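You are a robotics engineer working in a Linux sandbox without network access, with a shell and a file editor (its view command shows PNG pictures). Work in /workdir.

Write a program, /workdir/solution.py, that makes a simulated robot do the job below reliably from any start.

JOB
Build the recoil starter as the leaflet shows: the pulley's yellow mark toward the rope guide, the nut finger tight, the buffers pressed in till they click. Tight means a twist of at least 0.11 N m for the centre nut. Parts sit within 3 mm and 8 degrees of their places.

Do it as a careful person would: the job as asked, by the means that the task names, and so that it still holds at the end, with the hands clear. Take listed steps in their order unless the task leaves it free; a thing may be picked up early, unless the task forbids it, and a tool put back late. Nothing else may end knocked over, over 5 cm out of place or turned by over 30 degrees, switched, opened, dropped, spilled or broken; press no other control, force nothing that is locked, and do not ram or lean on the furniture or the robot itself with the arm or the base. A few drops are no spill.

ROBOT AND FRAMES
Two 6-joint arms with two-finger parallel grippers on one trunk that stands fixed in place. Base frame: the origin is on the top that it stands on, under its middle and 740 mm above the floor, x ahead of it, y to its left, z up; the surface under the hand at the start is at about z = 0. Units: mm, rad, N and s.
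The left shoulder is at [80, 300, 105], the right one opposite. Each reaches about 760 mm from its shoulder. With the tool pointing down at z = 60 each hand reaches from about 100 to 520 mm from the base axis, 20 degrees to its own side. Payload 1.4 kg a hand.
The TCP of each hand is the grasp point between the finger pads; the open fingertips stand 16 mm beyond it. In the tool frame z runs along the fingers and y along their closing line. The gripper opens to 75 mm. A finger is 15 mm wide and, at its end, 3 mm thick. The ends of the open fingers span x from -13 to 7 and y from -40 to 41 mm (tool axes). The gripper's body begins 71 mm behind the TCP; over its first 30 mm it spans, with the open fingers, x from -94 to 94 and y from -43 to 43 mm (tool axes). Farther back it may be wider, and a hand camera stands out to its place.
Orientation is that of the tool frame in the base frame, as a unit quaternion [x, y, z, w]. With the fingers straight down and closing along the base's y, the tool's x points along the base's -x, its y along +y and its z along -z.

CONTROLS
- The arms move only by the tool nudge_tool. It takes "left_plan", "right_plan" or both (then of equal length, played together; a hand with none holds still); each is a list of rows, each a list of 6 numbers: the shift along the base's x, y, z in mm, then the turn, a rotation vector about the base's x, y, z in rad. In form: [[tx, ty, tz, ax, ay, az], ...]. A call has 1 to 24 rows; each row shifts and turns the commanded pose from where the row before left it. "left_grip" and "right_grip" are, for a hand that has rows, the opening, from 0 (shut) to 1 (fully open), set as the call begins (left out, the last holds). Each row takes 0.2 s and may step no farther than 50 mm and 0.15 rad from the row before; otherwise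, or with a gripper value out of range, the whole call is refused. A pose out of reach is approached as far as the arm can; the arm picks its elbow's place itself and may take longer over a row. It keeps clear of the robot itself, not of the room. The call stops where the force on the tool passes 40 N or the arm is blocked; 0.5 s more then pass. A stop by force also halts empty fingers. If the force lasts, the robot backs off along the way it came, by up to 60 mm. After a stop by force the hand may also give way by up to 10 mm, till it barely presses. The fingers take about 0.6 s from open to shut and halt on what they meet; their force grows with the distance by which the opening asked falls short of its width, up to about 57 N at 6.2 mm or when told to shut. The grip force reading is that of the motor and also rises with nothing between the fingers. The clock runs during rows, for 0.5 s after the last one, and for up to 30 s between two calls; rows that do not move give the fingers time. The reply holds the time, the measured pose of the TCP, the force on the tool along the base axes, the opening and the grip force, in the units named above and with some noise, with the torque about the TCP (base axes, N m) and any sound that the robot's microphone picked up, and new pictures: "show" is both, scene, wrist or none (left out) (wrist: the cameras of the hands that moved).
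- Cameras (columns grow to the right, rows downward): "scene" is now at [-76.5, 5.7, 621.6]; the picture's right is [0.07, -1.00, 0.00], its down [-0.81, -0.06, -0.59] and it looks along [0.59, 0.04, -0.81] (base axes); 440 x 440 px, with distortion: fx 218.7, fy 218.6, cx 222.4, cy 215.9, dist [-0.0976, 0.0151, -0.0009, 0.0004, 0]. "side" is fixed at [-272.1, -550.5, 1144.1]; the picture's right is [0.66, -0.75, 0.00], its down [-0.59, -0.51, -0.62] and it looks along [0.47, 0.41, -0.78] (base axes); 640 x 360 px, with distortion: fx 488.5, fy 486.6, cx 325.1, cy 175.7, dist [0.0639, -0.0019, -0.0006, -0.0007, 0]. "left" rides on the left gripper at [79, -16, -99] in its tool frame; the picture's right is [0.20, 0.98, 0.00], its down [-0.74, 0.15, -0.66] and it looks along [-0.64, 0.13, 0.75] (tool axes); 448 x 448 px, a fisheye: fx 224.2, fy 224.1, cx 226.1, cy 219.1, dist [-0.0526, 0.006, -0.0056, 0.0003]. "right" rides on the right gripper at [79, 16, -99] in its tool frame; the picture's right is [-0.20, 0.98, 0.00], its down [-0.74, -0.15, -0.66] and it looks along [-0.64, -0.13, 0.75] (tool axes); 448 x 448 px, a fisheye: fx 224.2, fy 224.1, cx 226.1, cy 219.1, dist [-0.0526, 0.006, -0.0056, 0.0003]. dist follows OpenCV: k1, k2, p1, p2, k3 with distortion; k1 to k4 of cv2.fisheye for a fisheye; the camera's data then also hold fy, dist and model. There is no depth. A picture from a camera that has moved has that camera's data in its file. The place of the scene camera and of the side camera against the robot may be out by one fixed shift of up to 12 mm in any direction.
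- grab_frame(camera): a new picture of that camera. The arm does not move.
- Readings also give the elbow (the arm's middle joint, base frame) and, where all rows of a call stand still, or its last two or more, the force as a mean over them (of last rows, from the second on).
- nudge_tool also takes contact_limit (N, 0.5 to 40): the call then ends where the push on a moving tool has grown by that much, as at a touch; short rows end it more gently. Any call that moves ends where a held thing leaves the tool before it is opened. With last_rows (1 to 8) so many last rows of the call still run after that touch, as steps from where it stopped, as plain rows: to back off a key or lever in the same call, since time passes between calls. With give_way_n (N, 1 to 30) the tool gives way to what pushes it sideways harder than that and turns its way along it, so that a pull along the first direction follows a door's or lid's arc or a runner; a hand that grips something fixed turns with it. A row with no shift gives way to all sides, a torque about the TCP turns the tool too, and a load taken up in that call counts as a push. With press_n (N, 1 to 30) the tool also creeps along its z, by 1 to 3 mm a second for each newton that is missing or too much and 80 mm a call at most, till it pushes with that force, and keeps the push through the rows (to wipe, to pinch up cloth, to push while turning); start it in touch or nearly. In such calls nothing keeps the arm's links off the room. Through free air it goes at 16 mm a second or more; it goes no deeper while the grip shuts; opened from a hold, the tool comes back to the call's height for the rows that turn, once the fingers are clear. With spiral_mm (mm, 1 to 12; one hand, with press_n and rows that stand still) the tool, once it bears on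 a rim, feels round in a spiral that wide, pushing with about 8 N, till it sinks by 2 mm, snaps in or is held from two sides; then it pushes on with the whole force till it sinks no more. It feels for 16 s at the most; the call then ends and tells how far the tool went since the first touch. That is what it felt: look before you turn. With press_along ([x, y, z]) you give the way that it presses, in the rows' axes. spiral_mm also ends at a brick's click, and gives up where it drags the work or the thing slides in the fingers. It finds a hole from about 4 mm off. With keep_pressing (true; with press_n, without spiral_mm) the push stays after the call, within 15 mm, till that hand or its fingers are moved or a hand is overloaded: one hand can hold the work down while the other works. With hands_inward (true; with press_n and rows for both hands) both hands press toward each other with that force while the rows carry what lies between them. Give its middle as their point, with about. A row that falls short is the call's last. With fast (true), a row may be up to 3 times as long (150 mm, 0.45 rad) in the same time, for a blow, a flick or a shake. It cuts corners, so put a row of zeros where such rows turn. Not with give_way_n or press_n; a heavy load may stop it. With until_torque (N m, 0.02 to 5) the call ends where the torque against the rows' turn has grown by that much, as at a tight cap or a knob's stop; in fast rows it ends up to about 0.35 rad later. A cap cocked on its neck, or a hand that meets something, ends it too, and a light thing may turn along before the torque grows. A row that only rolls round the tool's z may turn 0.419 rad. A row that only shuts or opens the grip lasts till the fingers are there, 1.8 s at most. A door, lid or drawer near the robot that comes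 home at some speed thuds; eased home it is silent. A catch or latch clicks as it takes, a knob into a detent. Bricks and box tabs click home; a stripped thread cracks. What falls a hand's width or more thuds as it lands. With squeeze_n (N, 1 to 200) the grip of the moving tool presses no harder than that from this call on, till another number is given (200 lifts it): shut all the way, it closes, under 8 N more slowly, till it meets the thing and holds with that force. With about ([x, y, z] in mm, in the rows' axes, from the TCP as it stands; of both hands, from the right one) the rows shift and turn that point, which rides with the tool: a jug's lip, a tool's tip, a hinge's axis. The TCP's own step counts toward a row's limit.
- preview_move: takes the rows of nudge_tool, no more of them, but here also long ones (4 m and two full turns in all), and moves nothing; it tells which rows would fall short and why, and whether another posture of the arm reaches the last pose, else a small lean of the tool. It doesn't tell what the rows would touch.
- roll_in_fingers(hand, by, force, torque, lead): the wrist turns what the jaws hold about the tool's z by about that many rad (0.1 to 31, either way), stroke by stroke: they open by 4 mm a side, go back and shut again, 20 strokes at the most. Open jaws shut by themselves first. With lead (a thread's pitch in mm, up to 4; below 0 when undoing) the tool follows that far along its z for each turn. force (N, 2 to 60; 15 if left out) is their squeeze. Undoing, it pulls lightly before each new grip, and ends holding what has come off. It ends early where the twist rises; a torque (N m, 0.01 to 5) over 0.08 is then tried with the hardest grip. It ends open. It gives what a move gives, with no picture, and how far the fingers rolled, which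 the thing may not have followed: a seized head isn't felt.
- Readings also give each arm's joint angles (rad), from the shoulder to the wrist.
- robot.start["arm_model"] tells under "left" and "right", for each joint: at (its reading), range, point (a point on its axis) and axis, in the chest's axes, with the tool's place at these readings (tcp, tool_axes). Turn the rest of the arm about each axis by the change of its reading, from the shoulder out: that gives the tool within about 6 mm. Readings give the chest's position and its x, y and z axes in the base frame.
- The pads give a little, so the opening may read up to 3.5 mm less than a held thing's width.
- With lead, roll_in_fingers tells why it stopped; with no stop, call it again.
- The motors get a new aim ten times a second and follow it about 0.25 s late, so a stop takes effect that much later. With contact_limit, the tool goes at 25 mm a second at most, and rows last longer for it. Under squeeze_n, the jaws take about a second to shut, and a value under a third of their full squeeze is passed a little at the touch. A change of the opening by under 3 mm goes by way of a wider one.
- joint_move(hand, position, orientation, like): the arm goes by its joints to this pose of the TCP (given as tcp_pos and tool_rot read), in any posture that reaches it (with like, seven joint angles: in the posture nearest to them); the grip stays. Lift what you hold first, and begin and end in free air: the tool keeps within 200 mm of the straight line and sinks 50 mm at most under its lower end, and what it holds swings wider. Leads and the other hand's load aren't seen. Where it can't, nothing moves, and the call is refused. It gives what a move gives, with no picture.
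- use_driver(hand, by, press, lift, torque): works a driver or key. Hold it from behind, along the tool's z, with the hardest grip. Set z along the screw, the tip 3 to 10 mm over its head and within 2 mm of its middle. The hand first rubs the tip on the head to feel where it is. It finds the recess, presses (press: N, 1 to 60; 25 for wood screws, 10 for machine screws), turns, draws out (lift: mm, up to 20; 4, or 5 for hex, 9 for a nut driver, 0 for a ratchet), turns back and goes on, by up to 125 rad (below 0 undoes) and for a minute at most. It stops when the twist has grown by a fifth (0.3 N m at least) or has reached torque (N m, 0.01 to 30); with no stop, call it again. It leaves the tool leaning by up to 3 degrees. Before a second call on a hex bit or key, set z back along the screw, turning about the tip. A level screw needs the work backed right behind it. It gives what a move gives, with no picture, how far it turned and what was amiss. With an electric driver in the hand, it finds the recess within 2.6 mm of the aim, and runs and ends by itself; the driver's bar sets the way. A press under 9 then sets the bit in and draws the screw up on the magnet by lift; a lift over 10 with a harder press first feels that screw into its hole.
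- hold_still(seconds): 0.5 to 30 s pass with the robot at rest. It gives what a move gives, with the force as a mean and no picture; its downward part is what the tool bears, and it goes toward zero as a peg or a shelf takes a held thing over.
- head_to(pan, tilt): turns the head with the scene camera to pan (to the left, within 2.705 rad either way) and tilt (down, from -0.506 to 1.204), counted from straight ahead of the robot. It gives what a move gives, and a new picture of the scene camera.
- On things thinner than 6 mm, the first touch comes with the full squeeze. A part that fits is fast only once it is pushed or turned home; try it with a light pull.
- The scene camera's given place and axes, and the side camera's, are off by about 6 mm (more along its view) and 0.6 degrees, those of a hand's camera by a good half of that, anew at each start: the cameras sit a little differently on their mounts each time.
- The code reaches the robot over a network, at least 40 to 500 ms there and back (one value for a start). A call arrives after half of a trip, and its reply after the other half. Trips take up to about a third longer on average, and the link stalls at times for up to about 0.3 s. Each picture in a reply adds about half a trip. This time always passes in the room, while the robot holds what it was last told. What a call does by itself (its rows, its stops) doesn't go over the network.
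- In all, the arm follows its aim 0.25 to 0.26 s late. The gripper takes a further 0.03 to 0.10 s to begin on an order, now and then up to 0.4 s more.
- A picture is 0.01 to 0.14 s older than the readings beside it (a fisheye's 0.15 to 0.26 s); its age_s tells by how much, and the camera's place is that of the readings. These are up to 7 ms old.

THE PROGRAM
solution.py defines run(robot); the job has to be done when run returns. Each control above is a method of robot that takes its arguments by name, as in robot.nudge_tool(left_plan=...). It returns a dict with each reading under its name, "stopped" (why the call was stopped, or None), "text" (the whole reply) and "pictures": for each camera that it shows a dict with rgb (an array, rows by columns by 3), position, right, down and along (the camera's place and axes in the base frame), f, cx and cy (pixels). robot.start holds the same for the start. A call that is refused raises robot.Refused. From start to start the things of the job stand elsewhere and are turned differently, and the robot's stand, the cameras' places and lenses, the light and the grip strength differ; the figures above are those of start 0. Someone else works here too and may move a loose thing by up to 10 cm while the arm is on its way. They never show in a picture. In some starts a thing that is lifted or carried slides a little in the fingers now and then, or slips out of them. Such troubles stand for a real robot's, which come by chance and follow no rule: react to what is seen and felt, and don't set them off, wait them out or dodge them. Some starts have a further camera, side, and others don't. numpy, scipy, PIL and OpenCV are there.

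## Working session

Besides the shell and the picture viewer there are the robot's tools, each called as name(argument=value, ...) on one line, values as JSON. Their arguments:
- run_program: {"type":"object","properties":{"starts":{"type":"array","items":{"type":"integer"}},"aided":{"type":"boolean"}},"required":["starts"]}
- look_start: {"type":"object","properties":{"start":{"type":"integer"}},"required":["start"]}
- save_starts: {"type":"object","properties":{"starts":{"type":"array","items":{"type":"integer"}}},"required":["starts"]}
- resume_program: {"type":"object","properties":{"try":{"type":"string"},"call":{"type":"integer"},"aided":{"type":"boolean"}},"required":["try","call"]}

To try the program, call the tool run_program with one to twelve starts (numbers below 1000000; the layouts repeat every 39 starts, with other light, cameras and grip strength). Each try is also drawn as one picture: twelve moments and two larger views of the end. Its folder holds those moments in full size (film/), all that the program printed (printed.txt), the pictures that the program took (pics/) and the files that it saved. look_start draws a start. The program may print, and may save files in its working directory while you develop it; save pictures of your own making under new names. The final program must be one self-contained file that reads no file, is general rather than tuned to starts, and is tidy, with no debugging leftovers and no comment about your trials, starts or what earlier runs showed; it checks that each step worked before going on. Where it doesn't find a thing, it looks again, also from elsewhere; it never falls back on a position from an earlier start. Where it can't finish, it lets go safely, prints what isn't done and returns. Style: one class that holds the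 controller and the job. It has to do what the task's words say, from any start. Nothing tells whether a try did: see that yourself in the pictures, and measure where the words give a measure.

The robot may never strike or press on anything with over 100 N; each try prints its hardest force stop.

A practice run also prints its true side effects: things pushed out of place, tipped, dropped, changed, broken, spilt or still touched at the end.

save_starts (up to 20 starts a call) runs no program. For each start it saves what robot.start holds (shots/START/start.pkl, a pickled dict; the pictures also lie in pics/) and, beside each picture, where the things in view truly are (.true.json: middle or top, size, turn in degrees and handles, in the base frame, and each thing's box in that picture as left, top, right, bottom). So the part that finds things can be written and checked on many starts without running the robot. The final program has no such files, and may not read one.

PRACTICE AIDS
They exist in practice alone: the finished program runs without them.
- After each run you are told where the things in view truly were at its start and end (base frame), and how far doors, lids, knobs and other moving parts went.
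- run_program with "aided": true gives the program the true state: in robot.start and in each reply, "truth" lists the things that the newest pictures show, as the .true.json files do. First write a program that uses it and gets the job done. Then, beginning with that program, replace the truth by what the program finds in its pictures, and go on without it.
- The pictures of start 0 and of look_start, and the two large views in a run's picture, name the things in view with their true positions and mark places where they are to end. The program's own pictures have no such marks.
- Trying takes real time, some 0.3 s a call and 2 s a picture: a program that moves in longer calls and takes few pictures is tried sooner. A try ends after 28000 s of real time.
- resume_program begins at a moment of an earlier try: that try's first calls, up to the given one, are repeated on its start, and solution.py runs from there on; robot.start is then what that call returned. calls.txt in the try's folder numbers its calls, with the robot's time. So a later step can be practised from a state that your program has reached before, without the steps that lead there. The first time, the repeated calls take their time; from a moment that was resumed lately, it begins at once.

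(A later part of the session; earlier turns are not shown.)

```bash
cd /workdir && cat src/p_job.py src/g_grasps.py src/z_main.py; cat mains/full.py; cat tools/debug_head.py
```

```text
    # ------------------------------------------------------------ the job

    def transfer(self, thing, seats, slack=0.0):
        """Takes a thing one stage toward one of the seats or, with none, to another spot."""
        way = self.plan(thing, seats, slack)
        tool = thing.pose @ way.grasp
        try:
            self.grip(thing, way)
            self.rise(way.hand, self.lift(thing))
            tool = way.target @ way.grasp
            if way.role == "seat":
                self.insert(way)
            else:
                self.set_down(way)
        except Trouble:
            self.failures.append((way.hand, tool, 2.5, 30 * DEG))
            raise

    def neighbours(self, thing):
        """The other loose parts, nearest first, each with the distance of its middle from the thing, seen from above."""
        room, found = room_of([(BULK[thing.kind], thing.pose)]), []
        for other in (t for kind in SEATS for t in self.loose(kind) if t is not thing and not self.in_housing(t.pose)):
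            plumb = np.linspace(middle_of(other.kind, other.pose) * [1, 1, 0], top_of(other.kind, other.pose), 12)
            found.append((distances(room, plumb).min() - 60 * (other.kind == "baffle"), other))
        return sorted(found, key=lambda pair: pair[0])

    def set_aside(self, other, thing):
        there, spot = (middle_of(t.kind, t.pose) for t in (other, thing))
        self.take_stock(self.views_of(there, 45 + 0.5 * BODY[other.kind].radius), other.kind, there)
        for found in [t for t in self.loose(other.kind) if t.fresh and np.linalg.norm(middle_of(t.kind, t.pose) - there) < 30][:1]:
            self.transfer(found, [])
        self.clue = spot

    def advance(self, thing):
        """Moves a part on toward its seat. Where the fingers have no room, moves the part or its neighbours aside."""
        neighbours, seats = self.neighbours(thing), self.seats(thing)
        on_it = [other for distance, other in neighbours if distance < 5 and BODY[other.kind].radius < BODY[thing.kind].radius]
        remedies = [(self.set_aside, other, thing) for other in on_it] + [(self.transfer, thing, seats), (self.push, thing, 8)]
        remedies += [(self.set_aside, other, thing) for distance, other in neighbours if distance < 70]
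        remedies += [(self.transfer, thing, seats, 3.0), (self.push, thing, -10)]
        for remedy, *arguments in remedies:
            try:
                return remedy(*arguments)
            except NoWay:
                if self.held or thing.pose is None:
                    raise
        raise NoWay(f"there is no way to take the {thing.kind}")

    def misfit(self, thing):
        """The free seat nearest to a thing, in the thing's own symmetry, and the step from there to the thing."""
        seat = min((seat @ spin for seat in self.seats(thing) for spin in symmetries(thing.kind)),
                   key=lambda pose: extent(pose, thing.pose, 5))
        return seat, step_between(seat, thing.pose)

    def fit_next(self, kind):
        """Looks at a loose part of that kind. Counts it as fitted if it sits right, and otherwise does what it needs next."""
        DEBUG(CK(self))
        thing = self.locate(kind)
        seat, off = self.misfit(thing)
        DEBUG('   misfit', kind, off / UNITS)
        leaning = np.linalg.norm(off[3:5]) > max(7 * DEG, 2.6 / BODY[kind].radius)
        if leaning or np.linalg.norm(off[:2]) > 2.6 or not -4 - THREAD * (kind == "nut") < off[2] < 2:
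            self.advance(thing)
        elif kind == "nut" and not (self.tight and off[2] < 2 - THREAD):
            self.tighten(thing)
        elif kind == "buffer" and not self.clicked:
            self.press(thing, seat)
        elif kind in ("pulley", "pawl") and abs(off[5]) > 3.5 * DEG:
            self.twist(thing, seat)
        elif KIND[kind].order > 4 or abs(off[5]) < 6.5 * DEG:
            thing.pose, thing.fitted, self.clicked = seat @ turn(off[5] * Z), True, False
        else:
            self.advance(thing)

    def true_pulley(self):
        """Turns the pulley back if work on it has turned its mark away from the notch."""
        for pulley in self.fitted("pulley"):
            seat = self.housing @ SEATS["pulley"][0]
            if abs(step_between(seat, pulley.pose)[5]) > 3 * DEG:
                self.views_of(top_of("pulley", seat), 60, [0.0])
                if abs(step_between(seat, pulley.pose)[5]) > 2.5 * DEG:
                    with contextlib.suppress(NoWay):
                        self.twist(pulley, seat)

    def fit_all(self, kind):
        troubles = 0
        for _ in range(12 * KIND[kind].count):
            if len(self.fitted(kind)) == KIND[kind].count:
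                return
            try:
                self.fit_next(kind)
                self.true_pulley()
            except Trouble as trouble:
                DEBUG('TROUBLE', trouble)
                troubles += 1
                if troubles > 3 + KIND[kind].count:
                    raise trouble
                self.recover()
        raise Trouble(f"the {kind} does not come to sit right")

    def recover(self):
        for _ in range(3):
            with contextlib.suppress(Trouble):
                return self.put_away()
        raise Trouble("the hand cannot be freed")

    def prepare(self):
        """Calibrates the arms on the housing and finds the parts. One arm may do if the other is too far off."""
        for hand in HANDS:
            self.park(hand, 0)
            self.park(hand)
        first = self.find_housing()
        views = self.calibrate(first)
        if np.linalg.norm(self.housing[:3, 3] - arm_base(OTHER[first])) < 640:
            with contextlib.suppress(Trouble):
                views += self.calibrate(OTHER[first])
        for hand in self.hands[::-1]:
            views += self.survey(hand, views, 14 // len(self.hands), 170)
        views = [self.place_view(view) for view in views]
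        DEBUG(SURVEY(self, views))
        self.find_leaflet(views)
        self.take_stock(views)
        self.find_clutter(views)

    def assemble(self):
        for kind in SEATS:
            self.fit_all(kind)
            if kind == "pawl" and not self.fitted("bush"):
                for pawl in self.fitted(kind):
                    pawl.fitted = False
                self.fit_all(kind)

    def run(self):
        try:
            self.prepare()
            self.assemble()
        except (Trouble, self.robot.Refused) as trouble:
            missing = [kind for kind in SEATS if len(self.fitted(kind)) < KIND[kind].count]
            print(f"Not finished: {trouble}. Still to be fitted: {', '.join(missing)}.")
            with contextlib.suppress(Trouble):
                self.recover()
        for doubt in self.doubts:
            print(f"In doubt: {doubt}.")
        if self.working:
            with contextlib.suppress(Trouble):
                self.park(self.working)


# ---------------------------------------------------------------- grasps, and ways from one place to another

STEEPEST = 36 * DEG
POLE_BEARING = heading(-arm_base("right"))


def grasps(centre, width, reach, pitches, spins=(0,), frame=np.eye(4)):
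    """Ways to hold a part round a centre, with the fingertips reaching that far past it."""
    found = []
    for spin, pitch in itertools.product(np.array(spins) * DEG, np.array(pitches) * DEG):
        depth = max(2.5, (reach - 5.5 * abs(np.sin(pitch))) / np.cos(pitch))
        pose = shift(*centre) @ frame @ turn(spin * Z) @ turn(-pitch * Y) @ DOWN @ shift(-0.7, 0, depth - TIP)
        found.append(SimpleNamespace(pose=pose, width=width, cost=pitch ** 2))
    return found


def symmetries(kind):
    """The turns that leave a part looking the same."""
    flips = [np.eye(4)] + [shift(z=2 * BODY[kind].middle[2]) @ UPSIDE_DOWN] * KIND[kind].reversible
    return np.array([turn(angle * Z) @ flip for flip in flips
                     for angle in np.linspace(0, 2 * np.pi, KIND[kind].order, endpoint=False)])


SLANTS, STEEP, FEW_SLANTS = (-24, -12, 0, 12, 24, 36), (-54, 54), (-36, -18, 0, 25, 44)
ALL_SLANTS = (*SLANTS, -35, 44)
GRASPS = {
    "cassette": grasps((0, 0, 8), 52, 3.5, SLANTS, [*range(-40, 41, 20), *range(140, 221, 20)]),
    "disc": grasps((0, 0, 0.75), 52, 4.5, SLANTS),
    "pulley": grasps((0, 0, 19), 54, 5, SLANTS, range(0, 360, 20)),
    "pawl": grasps((-2.3, 11, 4), 8, 2.5, [0], (90, 270), inverse(PAWL_ON_BACK))
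    + grasps((-1, 11.3, 4), 8, 2.5, (-15, 15), (90, 270), inverse(PAWL_ON_BACK))
    + grasps((-3, 10.7, 4), 8, 2.5, (-12, 12), (90, 270), inverse(PAWL_ON_BELLY))
    + grasps((-3.3, 5.8, 6), 24.5, 3.2, SLANTS[:5], (15.4, 195.4))
    + grasps((-3.3, 5.8, 6.5), 24.5, 6.7, (-38, -41, -45, 53, 57, 61), (17, 197))
    + grasps((0, 0, -6), 5.2, 4, (-36, 36) + STEEP, (-8.4, 171.6), UPSIDE_DOWN),
    "bush": grasps((0, 0, 6), 19.8, 4, ALL_SLANTS) + grasps((0, 0, 5), 19.8, 6, STEEP)
    + grasps((0, 0, 9), 19.8, 5, (-90, -66, 66, 90)) + grasps((0, 5, 4.5), 9, 4, FEW_SLANTS, frame=inverse(ON_SIDE)),
    "retainer": grasps((0, 0, 8.5), 21, 4.5, ALL_SLANTS),
    "nut": grasps((0, 0, 8), 13.9, 5, ALL_SLANTS, [90]) + grasps((0, 0, 6.5), 16, 5.5, STEEP)
    + grasps((0, 0, 10), 16, 4, (-90, 90)) + grasps((-2, 0, 6), 12, 4, FEW_SLANTS, [90], inverse(ON_FLANK)),
    "guide": grasps((0, 0, 13), 15, 5, ALL_SLANTS) + grasps((0, 0, 11), 20, 5, STEEP + FEW_SLANTS, [90])
    + grasps((0, 0, 11), 15, 6, STEEP),
    "baffle": [g for a in range(0, 90, 15)
               for g in grasps(carry(turn(a * DEG * Z), (0, 46.85, 10)), 4.1, 5.5, (*SLANTS[1:], 44), (a, a + 180))],
    "buffer": grasps((0, 0, 18), 19, 3.8, ALL_SLANTS) + grasps((0, 0, 16.5), 19, 6, (*STEEP, -90, 90))
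    + grasps((0, 0, 14), 19, 5.5, (-36, 0, 36), frame=UPSIDE_DOWN),
}
PUSH_GAP = 6
PUSHERS = np.array([turn(spin * DEG * Z) @ turn(-pitch * DEG * Y) @ turn(lean * DEG * X) @ DOWN
                    for spin, pitch, lean in itertools.product(range(0, 360, 90), range(-45, 46, 15), range(-40, 41, 20))])


def eased(tools, steepest, pivot, lift):
    """Tool poses that lie too flat are raised: tipped about the pivot, and lifted by so much for each radian."""
    axis = tools[..., :3, 2]
    excess = np.clip(np.arccos(np.clip(-axis[..., 2], -1, 1)) - steepest, 0, 20 * DEG)
    tips = np.tile(np.eye(4), (*excess.shape, 1, 1))
    turns = unit(np.cross(axis, -Z)) * excess[..., None]
    tips[..., :3, :3] = Rotation.from_rotvec(turns.reshape(-1, 3)).as_matrix().reshape(*excess.shape, 3, 3)
    tips[..., :3, 3] = pivot - tips[..., :3, :3] @ pivot + lift * excess[..., None] * Z
    return tips @ tools


def leaving(kind, role, pose, tools):
    """The tool poses from which a part, once let go, falls into its pose on the bench, on a ledge or in its seat."""
    if role == "bench":
        return eased(tools, STEEPEST, middle_of(kind, pose), 0.6 * BODY[kind].radius)
    return shift(z=KIND[kind].drop) @ tools


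def strain(hand, tools, lift, error, margin=0.05):
    """How awkward the arm finds these tool poses and those a lift above them; infinite if out of reach."""
    q = np.array([true_joints(hand, shift(z=up) @ tools, error) for up in (0, lift)])
    over = np.maximum(q[..., 3] - PITCH_LIMIT, 0)
    q[..., 3] = np.minimum(q[..., 3], PITCH_LIMIT - 0.05)
    spare = leeway(q).min(0) * ((abs(q[0, ..., 0] - POLE_BEARING) > 0.3) | (q[0, ..., 2] > 2.45))
    reach = np.linalg.norm((tools[..., :3, 3] - tools[..., :3, :3] @ WRIST_TO_TCP - arm_base(hand))[..., :2], axis=-1)
    cost = 0.02 / np.maximum(spare, 0.02) + 0.5 * (1 + tools[..., 2, 2]) + 10 * over[0] + 4 * over[1] + 1.5 * ramp(reach, 140, 115)
    return np.where((spare > margin) & (over[0] < 0.21 - margin) & (over[1] < 0.33 - margin), cost, np.inf)


def crowding(room, tool, width, leaving, slack=0.0):
    """How cramped a grasp is (infinite if the hand has no room), and the opening with which to come or go."""
    options, tool = [], shift(z=3.0 * (tool[2, 2] > -0.5)) @ tool
    for margin in (12, 8, 5, 1.5)[:3 + leaving]:
        balls = hand_balls(round(width + margin))
        clear = min(clearances(room, balls, shift(z=up) @ tool).min() for up in (1.5, 8, 18)) + slack
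        bulk = clearances(room, balls[balls[:, 2] < -20], tool).min() + slack
        cost = 3 / margin + 1 / min(clear, 4) + 2 / (bulk + 1) - 0.5 if clear > 0.3 and bulk > 1 else np.inf
        options.append((cost, width + max(margin, 4)))
        if clear > 4 or clear < -6:
            break
    return min(options)


def resemblance(tools, tool, angle):
    """From 0 to 1, how like that pose the others are: in about the same place, and turned by less than the angle."""
    near = np.linalg.norm(tools[..., :3, 3] - tool[:3, 3], axis=-1) < 4 + 40 * angle
    return near * np.exp(((tools[..., :3, :3] * tool[:3, :3]).sum((-1, -2)) - 3) / angle ** 2)


def shoves(kind, pose, ahead):
    """Tool poses from which the fingertips can push a part along the bench in that direction."""
    corners, aside = carry(pose, BODY[kind].corners), np.cross(Z, ahead)
    tools = turn(heading(ahead) * Z) @ PUSHERS
    for tool in tools:
        tips = carry(tool, hand_balls(PUSH_GAP)[:, :3])
        tips = tips[tips[:, 2] < tips[:, 2].min() + np.ptp(corners[:, 2])]
        lowest = tips[tips[:, 2] < tips[:, 2].min() + 6].mean(0)
        tool[:3, 3] = (ahead * ((corners @ ahead).min() - (tips @ ahead).max() - 4) + aside * ((middle_of(kind, pose) - lowest) @ aside)
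                       + Z * (corners[:, 2].min() + 2 - tips[:, 2].min()))
    return tools


def cheapest_chain(take, leave, goals):
    """The cheapest series of transfers (from, hold, to) from place 0 to a goal, given costs by place and hold."""
    cost, chains = np.r_[0, np.full(len(take) - 1, np.inf)], [[] for _ in take]
    for _ in range(4):
        holding = cost[:, None] + take
        reached, source = holding.min(0) + leave, holding.argmin(0)
        chains = [chains[source[hold]] + [(source[hold], hold, place)] if reached[place, hold] < cost[place] else chains[place]
                  for place, hold in enumerate(reached.argmin(1))]
        cost = np.minimum(cost, reached.min(1))
    best = min(goals, key=lambda place: cost[place])
    return cost[best], chains[best]


def run(robot):
    StarterBuilder(robot).run()

def run(robot):
    R, b, resumed = begin(robot)
    if resumed: b.prepare = lambda: None
    try: b.run()
    except Exception: print(traceback.format_exc()[-700:]); DEBUG(traceback.format_exc())
    DEBUG('END', [(t.kind, t.fitted) for t in b.things if not t.fitted], 'cpu', time.process_time())
import sys, pickle, time, traceback, glob, os
np.set_printoptions(precision=2, suppress=True, linewidth=200)
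UNITS = np.array([1, 1, 1, DEG, DEG, DEG])
CALLS = [0, 0, 0.0]
_LOG = [None]
NAME={'spring cassette':'cassette','spring cover disc':'disc','rope pulley':'pulley','pawl':'pawl','friction bush':'bush','pawl retainer':'retainer','centre nut':'nut','rope guide':'guide','air baffle':'baffle','corner buffer':'buffer','shim board':'shim board','starter parts board':'parts board'}
def DEBUG(*a):
    if _LOG[0] is None:
        print(*a)
    else:
        print('[c%d p%d t%.0f]' % tuple(CALLS), *[('%.2f' % x if isinstance(x, float) else x) for x in a], file=_LOG[0], flush=True)
class Spy:
    def __init__(s, robot):
        s.r = robot; s.start = robot.start; s.Refused = robot.Refused; s.last_truth = robot.start.get('truth'); _LOG[0] = open('log.txt', 'w'); s.raw = open('raw.txt', 'w')
    def __getattr__(s, name):
        def f(**k):
            o = getattr(s.r, name)(**k); CALLS[0] += 1; CALLS[1] += len(o.get('pictures') or {}); CALLS[2] = o.get('time_s', CALLS[2])
            s.last_truth = o.get('truth')
            print('#', CALLS[0], name, {a: (np.round(np.sum(b, 0), 2).tolist(), len(b)) if 'plan' in a else b for a, b in k.items()}, file=s.raw); print(o.get('text'), file=s.raw, flush=True)
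            return o
        return f
def pack(v):
    d = {k: x for k, x in vars(v).items() if k not in ('blockers', 'rgb')}; d['png'] = cv2.imencode('.png', v.rgb)[1]; return d
def unpack(d):
    v = SimpleNamespace(**d); v.rgb = cv2.imdecode(v.png, 1); del v.png
    v.blockers = [(FINGER[side], v.tool @ shift(y=side * v.gap / 2)) for side in (-1, 1)]; return v
def CK(b, tag=''):
    state = {k: x for k, x in vars(b).items() if k not in ('robot', 'reply', 'snapshot', 'views', 'prepare')}
    pickle.dump(dict(state=state, calls=list(CALLS)), open('ck_%d_%.1f.pkl' % (CALLS[0], CALLS[2]), 'wb'))
    return 'CK %s cpu %.0f' % (tag, time.process_time())
def begin(robot):
    """A spied builder; on a resumed run, with the state of the newest checkpoint of that moment."""
    R = Spy(robot); t = robot.start['time_s']; b = StarterBuilder(R)
    if t > 0:
        import base64, zlib; f = min(SAVED, key=lambda k: abs(k - t)); S = pickle.loads(zlib.decompress(base64.b64decode(SAVED[f])))
        vars(b).update(S['state']); CALLS[:] = S['calls']; DEBUG('resumed', f)
    snap = b.snapshot
    def snapshot(h, *a):
        v = snap(h, *a); v.truth = R.last_truth; v.call = CALLS[0]
        with open('views.pkl', 'ab') as o:
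            d = pack(v); d['png'] = cv2.imencode('.webp', v.rgb, [cv2.IMWRITE_WEBP_QUALITY, 101])[1] if 0 else None
            d.update(n=len(R.shots), housing=b.housing); pickle.dump(d, o)
        R.shots.append(v); return v
    R.shots = []; b.snapshot = snapshot
    return R, b, t > 0
def TRUE(b, kind):
    return [(t['centre'], t['yaw'], t['tilt']) for t in (getattr(b.robot, 'last_truth', None) or []) if NAME.get(t['name']) == kind]
def SURVEY(b, V):
    pickle.dump(dict(views=[pack(v) for v in V], state={k: x for k, x in vars(b).items() if k not in ('robot', 'reply', 'snapshot', 'prepare')}), open('survey.pkl', 'wb'))
    return 'survey saved'
```

```bash
cd /workdir && cat src/c_parts.py src/e_room.py src/f_finding.py
```

```text
# ---------------------------------------------------------------- the kit
# The housing's frame: z along the shaft from the bench up, the rope guide's notch toward -y.

PLATE_TOP, FLOOR, NOTCH, RIM, SHAFT_TOP, STUD_TOP, SOCKET = 18.0, 22.5, 37.0, 52.0, 68.2, 90.3, 52.0
PAWL_HOLE, HUB_TOP = 18.0, 23.3
PLATE = np.array([87.5, 71.5])
NUT_SEAT, THREAD, LEAD, FLAT = 78.8, 6.2, 1.0, np.pi / 3
PAWL_OUTLINE = np.array([[-4, -3], [0, -6], [3.5, -4.2], [5, 1], [2.5, 8], [-2, 15], [-6, 18], [-7, 17.3]])
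HEXAGON = 8.0 * np.c_[np.sin(-np.arange(6) * np.pi / 3), np.cos(np.arange(6) * np.pi / 3)]


def housing_solid():
    shells = [shell(rounded_square(66, 14), PLATE_TOP, RIM),
              shell(rounded_square(62, 10), FLOOR, RIM, hole=True),
              shell(oblong(-6.5, 6.5, -67, -60), NOTCH, RIM, hole=True)]
    for x, y in SOCKET * np.array(CORNERS):
        shells += [shell(circle(10.4, x, y), FLOOR, RIM - 0.8), shell(circle(5.8, x, y), RIM - 0.8, RIM + 2.9),
                   shell(circle(5, x, y), RIM - 12, RIM + 2.9, hole=True)]
    paint = [flat(oblong(-3, 3, -61, -43.5), FLOOR)]
    for k, x, (y, facing) in itertools.product(range(4), range(-40, 41, 8), ((-66, -Y), (-62, Y))):
        if k or abs(x) > 20:
            wall = turn(k * np.pi / 2 * Z)
            paint.append((carry(wall, np.insert(oblong(x - 1.6, x + 1.6, 26.3, 46), 1, y, 1)), carry(wall, facing)))
    return solid("red", shells, paint, 4.0, 0.8)


HOUSING = housing_solid()
SHAFT = solid("steel", [shell(circle(6.9), FLOOR, SHAFT_TOP - 2, (SHAFT_TOP, -1.8)),
                        shell(circle(2.8), SHAFT_TOP, STUD_TOP - 1, (STUD_TOP, -0.8))])
RING = solid("red", [shell(circle(30.5), FLOOR, FLOOR + 4), shell(circle(27), FLOOR, FLOOR + 4, hole=True),
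                     shell(oblong(25, 32, -5, 5), FLOOR, FLOOR + 4, hole=True)], (), 20)
BODY = {
    "cassette": solid("black", [shell(circle(25.9), (0, -0.4), 0.5, 10.8), shell(oblong(24, 32.6, -3.6, 3.6), 0.5, 10.8),
                                shell(circle(7.6), 0, 11, hole=True)], [flat(circle(23), 10.4)], 2.0),
    "disc": solid("steel", [shell(circle(26), 0, 1.5), shell(circle(7.5), 0, 1.5, hole=True)], (), 1.5, 0.4),
    "pulley": solid("white", [shell(circle(42), 0, 2.5), shell(circle(38), 2.5, 9), shell(circle(42), 9, 11.3),
                              shell(circle(27), 11.3, HUB_TOP), shell(circle(7.4), 0, HUB_TOP, hole=True)],
                    [flat(circle(3.2, x, 0), HUB_TOP) for x in (-PAWL_HOLE, PAWL_HOLE)]
                    + [flat(oblong(-3.5, 3.5, -41, -28), 11.3)], 2.0),
    "pawl": solid("green", [shell(PAWL_OUTLINE, 0, 8), shell(circle(2.6), (-9, -1.0), -8, 0)], (), 1.0, 0.3),
    "bush": solid("brass", [shell(circle(9.75), 0, 8, (9, -1.0)), shell(circle(7.3), 0, 9, hole=True)], (), 1.0, 0.3),
    "retainer": solid("black", [shell(circle(24), 0, 2), shell(circle(10.5), 2, 11),
                                shell(circle(3.5), 0, 11, hole=True)]),
    "nut": solid("steel", [shell(HEXAGON, 0, 12), shell(circle(3.5), 0, 12, hole=True)], (), 1.0, 0.3, True),
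    "guide": solid("brass", [shell(oblong(-10, 10, -7.5, -2.5), 0, 18), shell(oblong(-10, 10, 2.5, 7.5), 0, 18),
                             shell(oblong(-6, 6, -3, 3), 3, 18)], (), 1.0, 0.3),
    "baffle": solid("black", [shell(rounded_square(66, 14), 0, 2.7), shell(circle(48.9), 2.7, 15),
                              shell(circle(44.8), 0, 15, hole=True)]
                    + [shell(circle(8, x, y), 0, 2.7, hole=True) for x, y in SOCKET * np.array(CORNERS)], (), 3.0, 0.6),
    "buffer": solid("blue", [shell(circle(4.6), (0, -1.2), 1.5, 10), shell(circle(9.2), (10, -1.0), 11, 20, (21, -1.0))],
                    (), 1.0, 0.3),
    "shim board": solid("pale", [shell(oblong(-36, 36, -36, 36), 0, 11), shell(oblong(11, 19, -28, 28), 11, 18),
                                 shell(oblong(-19, -11, -28, 28), 11, 18)], (), 2.5, 0.8),
    "parts board": solid("pale", [shell(oblong(-90, 90, -56, 56), 0, 18)], (), 4.0, 1.2),
}
SHEET = solid("white", [shell(oblong(-210, 210, 0, 310), -4, 0)], (), 10, 1.0)
CASSETTE_DRUM = solid("black", [shell(circle(27), 0, 11.5)], (), 50, 1.0)
COLUMN = solid("black", [shell(circle(45), 0, 400)], (), 50, 5.0)


def kind_of(count=1, order=24, rests=(), stands=(np.eye(4),), reversible=False, step=30, entry=0.0, drop=0.0):
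    """order: how often it looks the same in a full turn; rests: turns by which it can lie other than upright;
    stands: those in which it may be laid down; entry: how far over its seat it meets what guides it there;
    drop: how far over its seat it is let go."""
    return SimpleNamespace(count=count, order=order, rests=[np.eye(4), *rests], stands=stands, reversible=reversible,
                           step=step * DEG, entry=entry - drop, drop=drop)


QUARTERS = [turn(k * np.pi / 2 * Z) for k in range(4)]
ON_SIDE, ON_FLANK, UPSIDE_DOWN = turn(np.pi / 2 * X), turn(np.pi / 2 * Y), turn(np.pi * X)
PAWL_ON_BACK, PAWL_ON_BELLY = (turn(-np.pi / 2 * Y) @ turn(angle * DEG * Z) for angle in (-8.4, 153))
KIND = {
    "cassette": kind_of(order=1, step=15, entry=68),
    "disc": kind_of(entry=57, drop=4),
    "pulley": kind_of(order=1, step=12, entry=55.5),
    "pawl": kind_of(2, 1, [PAWL_ON_BACK, PAWL_ON_BELLY, UPSIDE_DOWN], [PAWL_ON_BACK, UPSIDE_DOWN], entry=9),
    "bush": kind_of(rests=[ON_SIDE], stands=[np.eye(4), ON_SIDE], reversible=True, entry=32),
    "retainer": kind_of(entry=22),
    "nut": kind_of(order=6, rests=[ON_FLANK], stands=[np.eye(4), ON_FLANK], reversible=True, step=20, entry=5.5),
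    "guide": kind_of(order=2, rests=[ON_SIDE, ON_FLANK], entry=18),
    "baffle": kind_of(order=4, entry=28),
    "buffer": kind_of(4, rests=[ON_SIDE, UPSIDE_DOWN], stands=[ON_SIDE], entry=10),
    "shim board": kind_of(order=2),
    "parts board": kind_of(order=2),
}
FLAT_THINGS = ("parts board", "shim board", "baffle")

# The leaflet's steps in their order, with the parts' seats on the housing; those of the pawls are on the pulley.
SEATS = {
    "cassette": [shift(z=FLOOR)],
    "disc": [shift(z=FLOOR + 11)],
    "pulley": [shift(z=FLOOR + 12.5)],
    "pawl": [half @ shift(PAWL_HOLE, 0, HUB_TOP) for half in QUARTERS[::2]],
    "bush": [shift(z=FLOOR + 12.5 + HUB_TOP)],
    "retainer": [shift(z=NUT_SEAT - 11)],
    "nut": [shift(z=NUT_SEAT + THREAD) @ turn(angle * DEG * Z) for angle in (0, 15, 30, 45)],
    "guide": [shift(0, -64, NOTCH - 3)],
    "baffle": [shift(z=RIM)],
    "buffer": [shift(x, y, RIM - 7) for x, y in SOCKET * np.array(CORNERS)],
}


# ---------------------------------------------------------------- keeping clear

def box(half_x, half_y, bottom, top, x=0.0, y=0.0, corner=0.0, wall=1e4):
    return x, y, (bottom + top) / 2, half_x, half_y, (top - bottom) / 2, corner, wall


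def drum(radius, bottom, top, x=0.0, y=0.0, wall=1e4):
    return box(radius, radius, bottom, top, x, y, radius, wall)


BULK = {
    "housing": [box(*PLATE, 0, PLATE_TOP), box(62, 62, 0, FLOOR, corner=10), box(66, 66, 0, RIM, corner=14, wall=4),
                box(11, 14, 0, 29, x=-77), box(11, 14, 0, 29, x=77), drum(7, 0, SHAFT_TOP), drum(3, 0, STUD_TOP)]
    + [drum(10.4, 0, RIM + 1, x, y) for x, y in SOCKET * np.array(CORNERS)],
    "surroundings": [box(1500, 50, 0, 900, y=450), box(200, 260, 0, 230, 850, 130), box(200, 260, 0, 230, -850, 130),
                     box(46, 36, 0, 62, 465, -96), box(95, 140, 0, 28, 553, 15)],
    "leaflet": [box(213, 157, -20, 1, y=155)],
    "bench": [box(2000, 2000, -200, 0)],
    "pole": [drum(58, 0, 40), drum(38, 0, 700)],
    "arm base": [box(39, 103, 0, 4), drum(36, 0, 70), drum(42, 60, 170)],
    "cassette": [drum(26, 0, 11), box(5, 4, 0, 6.5, x=28)],
    "disc": [drum(26, 0, 1.5)],
    "pulley": [drum(42, 0, 11.3), drum(27, 0, HUB_TOP), drum(1.8, 0, 26, 20, 14), drum(1.8, 0, 26, -20, -14)],
    "pawl": [drum(5, 0, 8), drum(4.5, 0, 8, -1.5, 7), drum(3, 0, 8, -4, 14.5), drum(2.6, -9, 0)],
    "bush": [drum(10, 0, 9)],
    "retainer": [drum(24, 0, 2), drum(10.5, 0, 11)],
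    "nut": [drum(7.5, 0, 12)],
    "guide": [box(10, 7.5, 0, 18)],
    "baffle": [box(66, 66, 0, 2.7, corner=14, wall=21), drum(62, 0, 2.7, wall=17), drum(48.9, 0, 15, wall=4.1)],
    "buffer": [drum(4.6, 0, 10), drum(9.5, 10, 21)],
    "shim board": [box(36, 36, 0, 11), box(4, 28, 0, 18, x=15), box(4, 28, 0, 18, x=-15)],
    "parts board": [box(90, 56, 0, 18), box(75, 36, 0, 24)],
}
FLOORS = {"parts board": BULK["parts board"][:1], "shim board": [box(36, 36, 0, 11), box(19, 28, 0, 18)],
          "baffle": BULK["baffle"][:2], "cassette": BULK["cassette"][:1], "pulley": BULK["pulley"][:2],
          "retainer": BULK["retainer"][:1]}
LEAFLET = shift(0, 195, 4) @ turn(59 * DEG * X)
WORK_AREA = np.array([[-520, -400], [520, 280]])


def room_of(things):
    """The blocks of all things, each given as (blocks, pose), ready for distances()."""
    return SimpleNamespace(blocks=np.vstack([blocks for blocks, _ in things]),
                           frames=np.array([inverse(pose) for blocks, pose in things for _ in blocks]))


def distances(room, points):
    """Signed distance from each block (rows) to each point (columns)."""
    b = room.blocks[:, None]
    local = points @ room.frames[:, :3, :3].transpose(0, 2, 1) + room.frames[:, None, :3, 3]
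    x, y, z = np.moveaxis(abs(local - b[..., :3]) - b[..., 3:6], -1, 0)

    def joined(u, v):
        return np.hypot(np.maximum(u, 0), np.maximum(v, 0)) + np.minimum(np.maximum(u, v), 0)

    across = joined(x + b[..., 6], y + b[..., 6]) - b[..., 6]
    return joined(np.maximum(across, -across - b[..., 7]), z)


def clearances(room, balls, pose):
    return (distances(room, carry(pose, balls[:, :3])) - balls[:, 3]).min(1)


@functools.lru_cache(maxsize=None)
def hand_balls(gap):
    """Balls (x, y, z, radius) that stand for a hand with this opening, in the tool's frame."""
    balls = [(x, y, -82, 19) for x in (-79, -44, -8) for y in (-32, 0, 32)]
    balls += [(-90, y, -75, 5) for y in (-39, 39)]
    balls += [(-44, 0, -118, 38), (-44, 0, -166, 46), (79, 14, -103, 24), (79, -14, -103, 24),
              (50, 0, -128, 24), (14, 0, -138, 24)]
    for side in (-1, 1):
        rings = finger(side, gap).rings
        balls += [(x, side * (gap / 2 + y), z, 4) for x, z in ((-50, -37), (-60, -44), (-72, -49), (-82, -52), (-91, -55))
                  for y in (7, 15, -0.45 * z)]
        for z in (16, 14.3, 10, 5, -1, -8, -16, -25, -34, -44, -54):
            a, b, c, d = (np.array([np.interp(z, rings[:, 0, 2], rings[:, j, k]) for k in range(3)]) for j in range(4))
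            for start, end in ((a, b), (d, c)):
                balls += [(*p, 0.045 * (TIP - z)) for p in np.linspace(start, end, 4 + int((TIP - z) / 16))]
    return np.array(balls, float)


def extent(a, b, lever=120.0):
    step = step_between(a, b)
    return np.linalg.norm(step[:3]) + lever * np.linalg.norm(step[3:])


def within_reach(hand, aim, margin, error):
    """The tool's pose in that posture, drawn in or tipped forward as far as the joints' limits ask."""
    aim = np.array(aim, float)
    for _ in range(300):
        pose = posture(hand, *aim)
        q = true_joints(hand, pose, error)
        over = q - np.clip(q, JOINT_RANGE[:, 0] + margin, JOINT_RANGE[:, 1] - margin)
        if over[2]:
            aim[1] += 2 * np.sign(over[2])
        elif over.any():
            aim[3:] += 0.008 * np.sign(over[3:]) * [1, -SIDE[hand], -SIDE[hand]]
        else:
            break
    return pose


def tipped(hand, pose, error):
    """The pose, tipped about the fingertips as far as the wrist's pitch limit asks."""
    for _ in range(12):
        q = true_joints(hand, pose, error)
        over = q[3] - PITCH_LIMIT
        if over < 0.002:
            break
        tips = shift(*carry(pose, (TIP - 4) * Z))
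        pose = tips @ turn(-0.45 * over * carry(turn(-SIDE[hand] * q[0] * Z), Y)) @ inverse(tips) @ pose
    return pose


def route(hand, start, goal, height, berth, reach, swerve, error):
    """Poses from start to goal: up to that height and to that berth from the arm's base, in to that reach while
    swerving toward straight ahead, across, out and down."""
    legs = []
    for pose in (start, goal):
        low = posture_of(hand, pose)
        nearest = np.linalg.norm((carry(pose, [TIP * Z, MOUNT[hand][:3, 3]]) - arm_base(hand))[:, :2], axis=1).min()
        high = np.r_[low[0], low[1] + max(berth - nearest, 0) * (low[2] < 100), max(start[2, 3], goal[2, 3], height), low[3:]]
        legs.append([low, high, np.r_[high[0] - np.clip(high[0], -swerve, swerve), min(high[1], reach), high[2:]]])
    knots, path = legs[0] + legs[1][::-1], [start]
    for a, b in zip(knots, knots[1:]):
        count = int(np.ceil(np.linalg.norm((b - a) * [b[1] + 60, 1, 1.3, 260, 260, 220]) / 15))
        path += [within_reach(hand, aim, 0.04, error) for aim in np.linspace(a, b, count + 1)[1:]]
    return path[:max(1, len(path) - 1)] + [goal]


# ---------------------------------------------------------------- finding things on the bench

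CELL = 2.0
GOOD_FIT, POOR_FIT = 0.3, 0.22


def middle_of(kind, pose):
    return carry(pose, BODY[kind].middle)


def top_of(kind, pose):
    return np.r_[middle_of(kind, pose)[:2], carry(pose, BODY[kind].corners)[:, 2].max()]


def resting(kind, rest, yaw, spot):
    """The pose of a thing that lies in that way and heading, with its middle over the spot."""
    pose = turn(yaw * Z) @ rest
    pose[:3, 3] = spot - np.r_[middle_of(kind, pose)[:2], carry(pose, BODY[kind].corners)[:, 2].min()]
    return pose


def headings(kind, rest, step):
    """Headings, about a step apart, in which a thing that lies in that way looks different."""
    period = 2 * np.pi / (KIND[kind].order if abs(rest[2, 2]) > 0.9 else 1 + KIND[kind].reversible)
    return np.linspace(0, period, int(np.ceil(period / step - 0.01)), endpoint=False)


def ground(points, things):
    """The height of the bench, or of the flat things on it, under each point."""
    flat_points = points.reshape(-1, 3)
    heights = np.zeros(len(flat_points))
    for blocks, pose in things:
        near = np.flatnonzero(np.linalg.norm(flat_points[:, :2] - pose[:2, 3], axis=1) < 120)
        for block in blocks:
            top = carry(pose, (block[2] + block[5] - 0.1) * Z)
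            level = top[2] - (flat_points[near, :2] - top[:2]) @ pose[:2, 2] / pose[2, 2]
            on = distances(room_of([([block], pose)]), np.c_[flat_points[near, :2], level])[0] < 0
            heights[near[on]] = np.maximum(heights[near[on]], level[on] + 0.1)
    return heights.reshape(points.shape[:-1])


def settled(kind, pose, floors):
    """The pose without the small lean and the gap under it that are errors of sight."""
    ups = np.vstack([(rest @ symmetries(kind))[:, 2, :3] for rest in KIND[kind].rests]) @ pose[:3, :3].T
    lean = np.cross(ups[ups[:, 2].argmax()], Z)
    if np.linalg.norm(lean) * BODY[kind].radius < 2.4:
        middle = shift(*middle_of(kind, pose))
        pose = middle @ turn(lean) @ inverse(middle) @ pose
    corners = carry(pose, BODY[kind].corners)
    gap = corners[:, 2].min() - ground(corners, floors).max()
    return shift(z=-gap * (abs(gap) < 3)) @ pose


def mosaic(views, points, others):
    """The colours of a grid of points, each from the views that show it best."""
    coarse = points[::3, ::3]
    total, weights = np.zeros(points.shape, np.float32), np.full(points.shape[:2], 1e-20, np.float32)
    for view in views:
        ray = view.pose[:3, 3] - coarse
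        weight = 250 * ray[..., 2] ** 2 / np.linalg.norm(ray, axis=-1) ** 3
        near = weight > 0.13
        near[near] = visible(view, coarse[near], others)
        weight = ndimage.binary_erosion(near, border_value=1) * weight ** 7
        weight = np.kron(weight, np.ones((3, 3)))[:points.shape[0], :points.shape[1]]
        for window in ndimage.find_objects(np.uint8(weight > 0)):
            total[window] += colours_at(view, points[window])[0] * weight[window][..., None]
            weights[window] += weight[window]
    return np.where(weights[..., None] > 1e-12, total / weights[..., None], WOOD).astype(np.float32)


@functools.lru_cache(maxsize=None)
def stencil(kind, yaw):
    """A filter that answers to the thing's footprint and against the band round it."""
    body = BODY[kind]
    band = 3 if body.radius < 20 else 5
    half = CELL * (int(body.radius / CELL) + band + 2)
    points = carry(turn(-yaw * Z), grid((-half, -half), (half + 1, half + 1), CELL)) + body.middle * [1, 1, 0]
    inner = np.any([inside(body, points + z * Z) for z in (0.7, 5)], axis=0)
    if body.radius < 20:
        inner = ndimage.binary_fill_holes(inner)
    outer = ndimage.binary_dilation(inner, iterations=band + 2) & ~ndimage.binary_dilation(inner, iterations=2)
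    return np.float32(inner / inner.sum() - outer / outer.sum())


def likely_places(kind, rgb, free):
    """Cells of a mosaic where the colours suggest the thing, each with a heading and how strongly they do."""
    colour = BODY[kind].colour
    likes = [likeness(rgb, "grey" if colour == "black" or kind == "disc" else colour)]
    if kind == "shim board":
        likes = [np.maximum(likes[0], likeness(rgb, "steel"))]
    if kind == "nut":
        likes.append(likeness(rgb, "white"))
    yaws = headings(kind, np.eye(4), 15 * DEG) if kind in FLAT_THINGS else [0.0]
    answers = np.max([[cv2.filter2D(like, -1, stencil(kind, yaw)) for yaw in yaws] for like in likes], axis=0)
    best = answers.max(0) * free
    peaks = np.argwhere((best == ndimage.maximum_filter(best, int(0.4 * BODY[kind].radius) + 2)) & (best > 0.12))
    peaks = sorted(map(tuple, peaks), key=lambda cell: -best[cell])[:40]
    return [(cell, yaws[answers[(..., *cell)].argmax()], best[cell]) for cell in peaks]


def best_views(views, kind, point, others, count=3):
    """The nearest views that show the surroundings of the point from above."""
    radius = 0.5 * BODY[kind].radius
    around = point + radius * np.array([X, -X, Y, -Y, 0.3 * Z])
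    ranked, others = [], [(body, pose) for body, pose in others if body is not SHAFT]
    for view in views:
        ray = view.pose[:3, 3] - point
        distance = np.linalg.norm(ray)
        if distance < 330 + 4 * radius + 0.4 * ray[2] and ray[2] > 0.42 * distance:
            share = visible(view, around, others).mean()
            if share > 0.7:
                ranked.append((distance ** 1.5 / np.sqrt(ray[2]) / share, view))
    return [view for _, view in sorted(ranked, key=lambda pair: pair[0])[:count]]


def match(kind, spot, yaw, views, others, floors, thoroughly):
    """The pose that fits the views best, among all the ways in which the thing can lie (or lean) at the spot."""
    body = BODY[kind]
    level, loose = spread(8, 8, 2, 0.6, 0.6, 20), spread(3, 3, 3, 9, 9, 9)
    scale = views[0].focal[0] / np.linalg.norm(views[0].pose[:3, 3] - spot)
    reach = np.array([3, 2.2, 1.6, 1.2]) * max(1.2, scale * (1.2 + body.radius / 30))

    def likeliest(starts, prior, count):
        return sorted((fit(body, pose, views[:2], prior, reach, others) for pose in starts), key=lambda f: -f.merit)[:count]

    def refined(pose, prior, trust):
        found = fit(body, pose, views, prior, (3, 2, 2, 1.5) if prior is level else (4, 3, 3, 2, 2, 1.5, 1.5), others)
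        corners = carry(found.pose, body.corners)
        trust *= ramp(max((corners[:, 2] - ground(corners, floors)).min(), -corners[:, 2].min()), 10, 3)
        toppled = kind == "guide" and tilt_of(found.pose) > 30 * DEG
        found.score, found.merit = trust * found.score, trust * found.merit * (1 - 0.2 * toppled)
        return found

    rough = likeliest([resting(kind, rest, angle, spot) for rest in KIND[kind].rests
                       for angle in ([yaw] if body.radius > 70 else headings(kind, rest, KIND[kind].step))], level, 4)
    fits = [refined(f.pose, level, 1.0) for f in rough] + [refined(f.pose, loose, 0.9) for f in rough[:3] if len(views) > 1]
    if thoroughly and body.radius < 20 and len(views) > 1 and scale > 1 and 0.15 < max(f.score for f in fits) < 0.55:
        chance = np.random.default_rng(0)
        leaning = [resting(kind, turn(angles), 0, spot + chance.normal(0, (3, 3, 1)))
                   for angles in Rotation.random(200, chance).as_rotvec()]
        fits += [refined(f.pose, loose, 0.82) for f in likeliest(leaning, spread(5, 5, 3, 14, 14, 14), 10)]
    return max(fits, key=lambda f: f.merit)


def refit(kind, pose, views, others, thoroughly):
    """The best fit of a thing near the pose in which it is expected."""
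    fits = [fit(BODY[kind], pose, views, spread(3, 3, 1.5, 1, 1, 5), others=others)]
    for angle in (0, -15, 15, -30, 30)[:thoroughly * (5 if KIND[kind].order == 1 else 1)]:
        fits.append(fit(BODY[kind], pose @ turn(angle * DEG * Z), views, spread(3, 3, 3, 4, 4, 12), (9, 6, 4, 3, 2, 1.5), others))
    fits[0].merit *= 1.06
    return max(fits, key=lambda f: f.merit)


def with_tab(pose, views, others):
    """The cassette's pose, turned to where the pictures show its dark tab, if they clearly do."""
    tab, yaws = np.array(list(itertools.product((28.5, 30.2, 32), np.linspace(-3.2, 3.2, 5), (4, 7, 10)))), np.arange(360) * DEG
    points = np.array([carry(pose @ turn(yaw * Z), tab) for yaw in yaws])
    dark, count = np.zeros((2, len(yaws)))
    for view in views:
        seen = visible(view, points.reshape(-1, 3), [(CASSETTE_DRUM, pose), *others]).reshape(points.shape[:2])
        dark, count = dark + (seen * likeness(colours_at(view, points)[0], "black")).sum(1), count + seen.sum(1)
    share = ndimage.gaussian_filter1d(dark / (count + 6), 1.5, mode="wrap")
    return pose @ turn(yaws[share.argmax()] * Z) if share.max() > np.percentile(share, 75) + 0.3 else pose


def fit_in_hand(kind, pose, view, others):
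    """The fit, in the tool's frame, of a part that may have slid or swung between the fingers."""
    body = BODY[kind]
    best = fit(body, pose, [view], spread(0.7, 0.3, 0.5, 1, 1.5, 1.5), (5, 4, 3, 2, 1.5), others)
    across = unit(np.cross(middle_of(kind, pose) - view.pose[:3, 3], Y))
    slid = max((fit(body, shift(*slide * across + 12 * Z) @ turn(swing * DEG * Y) @ shift(z=-12) @ pose, [view],
                    spread(2, 0.3, 2, 1, 8, 2), (6, 5, 4, 3, 2, 1.5), others, pose)
                for slide in (-8, -4, 0, 4, 8) for swing in (-14, 0, 14)), key=lambda f: f.score)
    return slid if slid.score > max(1.15 * best.score + 0.03, 0.36) else best


def overlap(a, b):
    """Whether two finds are the same thing on the bench."""
    small, large = sorted(BODY[find.kind].radius for find in (a, b))
    apart = np.linalg.norm((middle_of(a.kind, a.pose) - middle_of(b.kind, b.pose))[:2])
    if a.kind in FLAT_THINGS or b.kind in FLAT_THINGS:
        return a.kind in FLAT_THINGS and b.kind in FLAT_THINGS and apart < 0.8 * large
    return apart < 0.75 * large
```

```bash
cd /workdir && cat tools/rv.py tools/ed.py tools/hv.py | head -120; ls runs/042_start69 | head -20; ls runs/042_start69/pics | wc -l
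```

```text
from dev import *
from PIL import Image
def rdir(run,start): return '/workdir/runs/%03d_start%d'%(run,start)
def views(run,start,lo=0,hi=10**9):
    d=rdir(run,start); out=[]; f=open(d+'/views.pkl','rb')
    files=sorted([p for p in glob.glob(d+'/pics/*.png') if '_left' in p or '_right' in p],key=lambda p:int(os.path.basename(p).split('_')[0]))
    while True:
        try: out.append(SimpleNamespace(**pickle.load(f)))
        except EOFError: break
    files=files[len(files)-len(out):]; out=[v for v in out if lo<=v.call<=hi]
    for v in out:
        v.rgb=np.array(Image.open(files[v.n]).convert('RGB')); del v.png
        v.blockers=[(FINGER[s],v.tool@shift(y=s*v.gap/2)) for s in(-1,1)]
    return out
def state(run,start,call=None):
    fs=sorted(glob.glob(rdir(run,start)+'/ck_*'),key=lambda p:int(p.split('ck_')[1].split('_')[0]))
    if call is not None: fs=[p for p in fs if int(p.split('ck_')[1].split('_')[0])<=call] or fs[:1]
    from fake import Fake
    b=StarterBuilder(Fake(start%39)); vars(b).update(pickle.load(open(fs[-1],'rb'))['state'])
    for h in HANDS: b.robot.r[h+'_tcp_pos']=b.command[h][:3,3]+b.bias[h]; b.robot.r[h+'_tool_rot']=Rotation.from_matrix(b.command[h][:3,:3]).as_quat()
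    for t in b.things: vars(t).setdefault("merit",0)
    b.hands=b.hands or list(HANDS); b.handled=b.handled or set(KIND); b.robot.r["text"]=""; b.reply=b.robot.r; return b
import re,glob
def rep(old,new,count=1):
    hits=[f for f in sorted(glob.glob('/workdir/src/*.py')) if old in open(f).read()]
    assert len(hits)==1,(hits,old[:80])
    s=open(hits[0]).read(); assert count==0 or s.count(old)==count,(s.count(old),old[:80]); open(hits[0],'w').write(s.replace(old,new))
def span(name):
    for f in sorted(glob.glob('/workdir/src/*.py')):
        s=open(f).read(); m=re.search(r'^( *)def '+name+r'\(',s,re.M)
        if m:
            e=re.compile(r'^ {0,%d}[^ \n]'%len(m.group(1)),re.M).search(s,m.end())
            return f,s,m.start(),e.start() if e else len(s),len(m.group(1))
    raise KeyError(name)
def setdef(name,text):
    f,s,a,b,ind=span(name); text=text.strip('\n')
    open(f,'w').write(s[:a]+(text+('\n\n' if ind else '\n\n\n') if text else '')+s[b:])
def after(name,text):
    f,s,a,b,ind=span(name); open(f,'w').write(s[:b]+text.strip('\n')+('\n\n' if ind else '\n\n\n')+s[b:])
if __name__=='__main__':
    import sys
    for n in sys.argv[1:]:
        f,s,a,b,_=span(n); print(s[a:b].rstrip()+'\n')
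# ./py tools/hv.py RUN START call...   crops round the fingertips
from rv import *
r,s=int(sys.argv[1]),int(sys.argv[2]); C=[int(c) for c in sys.argv[3:]]; half=float(os.environ.get('H',45)); n=int(os.environ.get('N',250))
ims=[]
for v in views(r,s,min(C),max(C)):
    if v.call in C or len(C)==2:
        c=pixels(v,carry(v.tool,[0,0,float(os.environ.get('Z',16))])); k=n/2/half
        im=cv2.warpAffine(v.rgb,np.array([[k,0,n/2-k*c[0]],[0,k,n/2-k*c[1]]]),(n,n),flags=cv2.INTER_CUBIC)
        im=np.ascontiguousarray((255*(im/255.)**0.75).astype(np.uint8)); cv2.putText(im,str(v.call),(3,14),0,0.5,(255,255,0)); ims.append(im)
while len(ims)>5 and len(ims)%5: ims.append(0*ims[0])
Image.fromarray(np.vstack([np.hstack(ims[i:i+5]) for i in range(0,len(ims),5)])).save('v/a.png')
calls.txt
ck_135_187.8.pkl
ck_190_294.8.pkl
ck_198_303.4.pkl
ck_242_356.8.pkl
ck_251_368.0.pkl
ck_278_406.1.pkl
ck_327_465.1.pkl
ck_336_476.5.pkl
ck_376_547.8.pkl
ck_403_590.7.pkl
ck_420_631.9.pkl
ck_446_691.5.pkl
ck_473_750.6.pkl
ck_490_794.9.pkl
ck_508_843.2.pkl
ck_526_894.5.pkl
ck_548_957.2.pkl
ck_569_1024.1.pkl
ck_588_1085.8.pkl
248
```

```bash
cd /workdir && ./sm 42; for s in 156 10 46 52 60 63 66 73; do echo $s $(grep -c 'heard: snap' runs/042_start$s/raw.txt); done
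```

```text
10: cas@146:s dis@201:s pul@259:s paw@324:lsls<466 missed pawl>ls bus@628:s ret@680:s pul@712:s nut@753:sW gui@882:s............<995 guide does not go into its p>s baf@1064:ss buf@1154:sssb<1315 buffer gone>s............<1479 buffer does not go into its >bs<1541 hand's way>s............<1682 buffer does not go into its >b<1713 buffer gone>s......s END c1863 p193 left=2  cpu 373.82
40: cas@154:s dis@221:s pul@292:s. paw@363:Xlls..ls bus@667:s............<814 bush does not go into its pl>s ret@887:s nut@934:s..W<1161 no nut is to be found>b<1259 missed nut>s<1381 missed nut><1488 no nut is to be found>X pul@1614:s nut@1665:X<1769 no nut is to be found> END c1773 p266 left=9  cpu 621.36
46: cas@152:s dis@211:s pul@275:s paw@334:lsls bus@528:Xs ret@607:s. nut@669:s..W gui@818:s baf@872:s buf@918:s..ss pul@1045:s buf@1071:ss.. END c1172 p140 left=2  cpu 253.47
52: cas@150:s dis@209:s pul@258:s paw@314:lss pul@409:s paw@434:sls bus@590:s ret@641:s nut@699:sW gui@827:s......... baf@953:s buf@1003:ssbs.ss END c1246 p156 left=2  cpu 283.69
55: cas@145:s dis@199:s pul@264:s paw@322:lssXXXXXXXXXXXXXXXXXXXXXXXXXXXXXXXXXXX END c760 p103 left=12  cpu 195.43
60: cas@150:s dis@202:s pul@253:s paw@305:lssls.s bus@554:s ret@604:s nut@656:bsW gui@851:s.... baf@931:s buf@980:ss pul@1061:s buf@1096:ss..s END c1240 p150 left=2  cpu 280.03
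63: cas@147:s dis@211:s pul@266:s paw@320:lssXlss pul@577:s bus@629:s ret@688:s nut@736:sW gui@902:s.. baf@966:s buf@1016:ss.....sss END c1274 p147 left=2  cpu 307.18
66: cas@145:s dis@198:s pul@246:s paw@307:ls...sls<493 missed pawl>bl pul@574:s paw@598:ss pul@659:s baf@842:b bus@882:s ret@934:s nut@1003:sW gui@1160:s<1169 hand's way>s<1193 hand's way>bs baf@1289:s buf@1337:sbs.ss<1545 hand's way>s.. END c1622 p207 left=2  cpu 424.71
69: cas@155:s dis@209:s pul@262:s<271 pulley has slipped>s paw@351:ls<401 pawl has slipped>XXXXXXXXXXXXXXXXXXXXXXX bus@651:b paw@676:XXXXXXXXls.sXXXX END c923 p120 left=12  cpu 539.29
70: cas@153:bs dis@232:s pul@281:s paw@334:lsls...s pul@550:s bus@607:bbs ret@732:s.... nut@813:XX!XX!XX!XX!XX! END c861 p113 left=9  cpu 211.88
73: cas@151:s dis@207:s pul@267:s paw@322:Xlss pul@449:s paw@483:ls..s bus@622:s ret@674:s nut@724:sW gui@861:s baf@909:s buf@958:XXXss.........sss END c1317 p158 left=2  cpu 359.02
156: cas@153:s dis@209:s pul@256:s paw@312:lssls..s pul@533:s bus@586:s ret@636:s nut@682:sW gui@847:s baf@898:s buf@948:ssss<1074 buffer gone>s...s END c1200 p149 left=2  cpu 322.04
156 4
10 4
46 4
52 4
60 4
63 4
66 4
73 4
```

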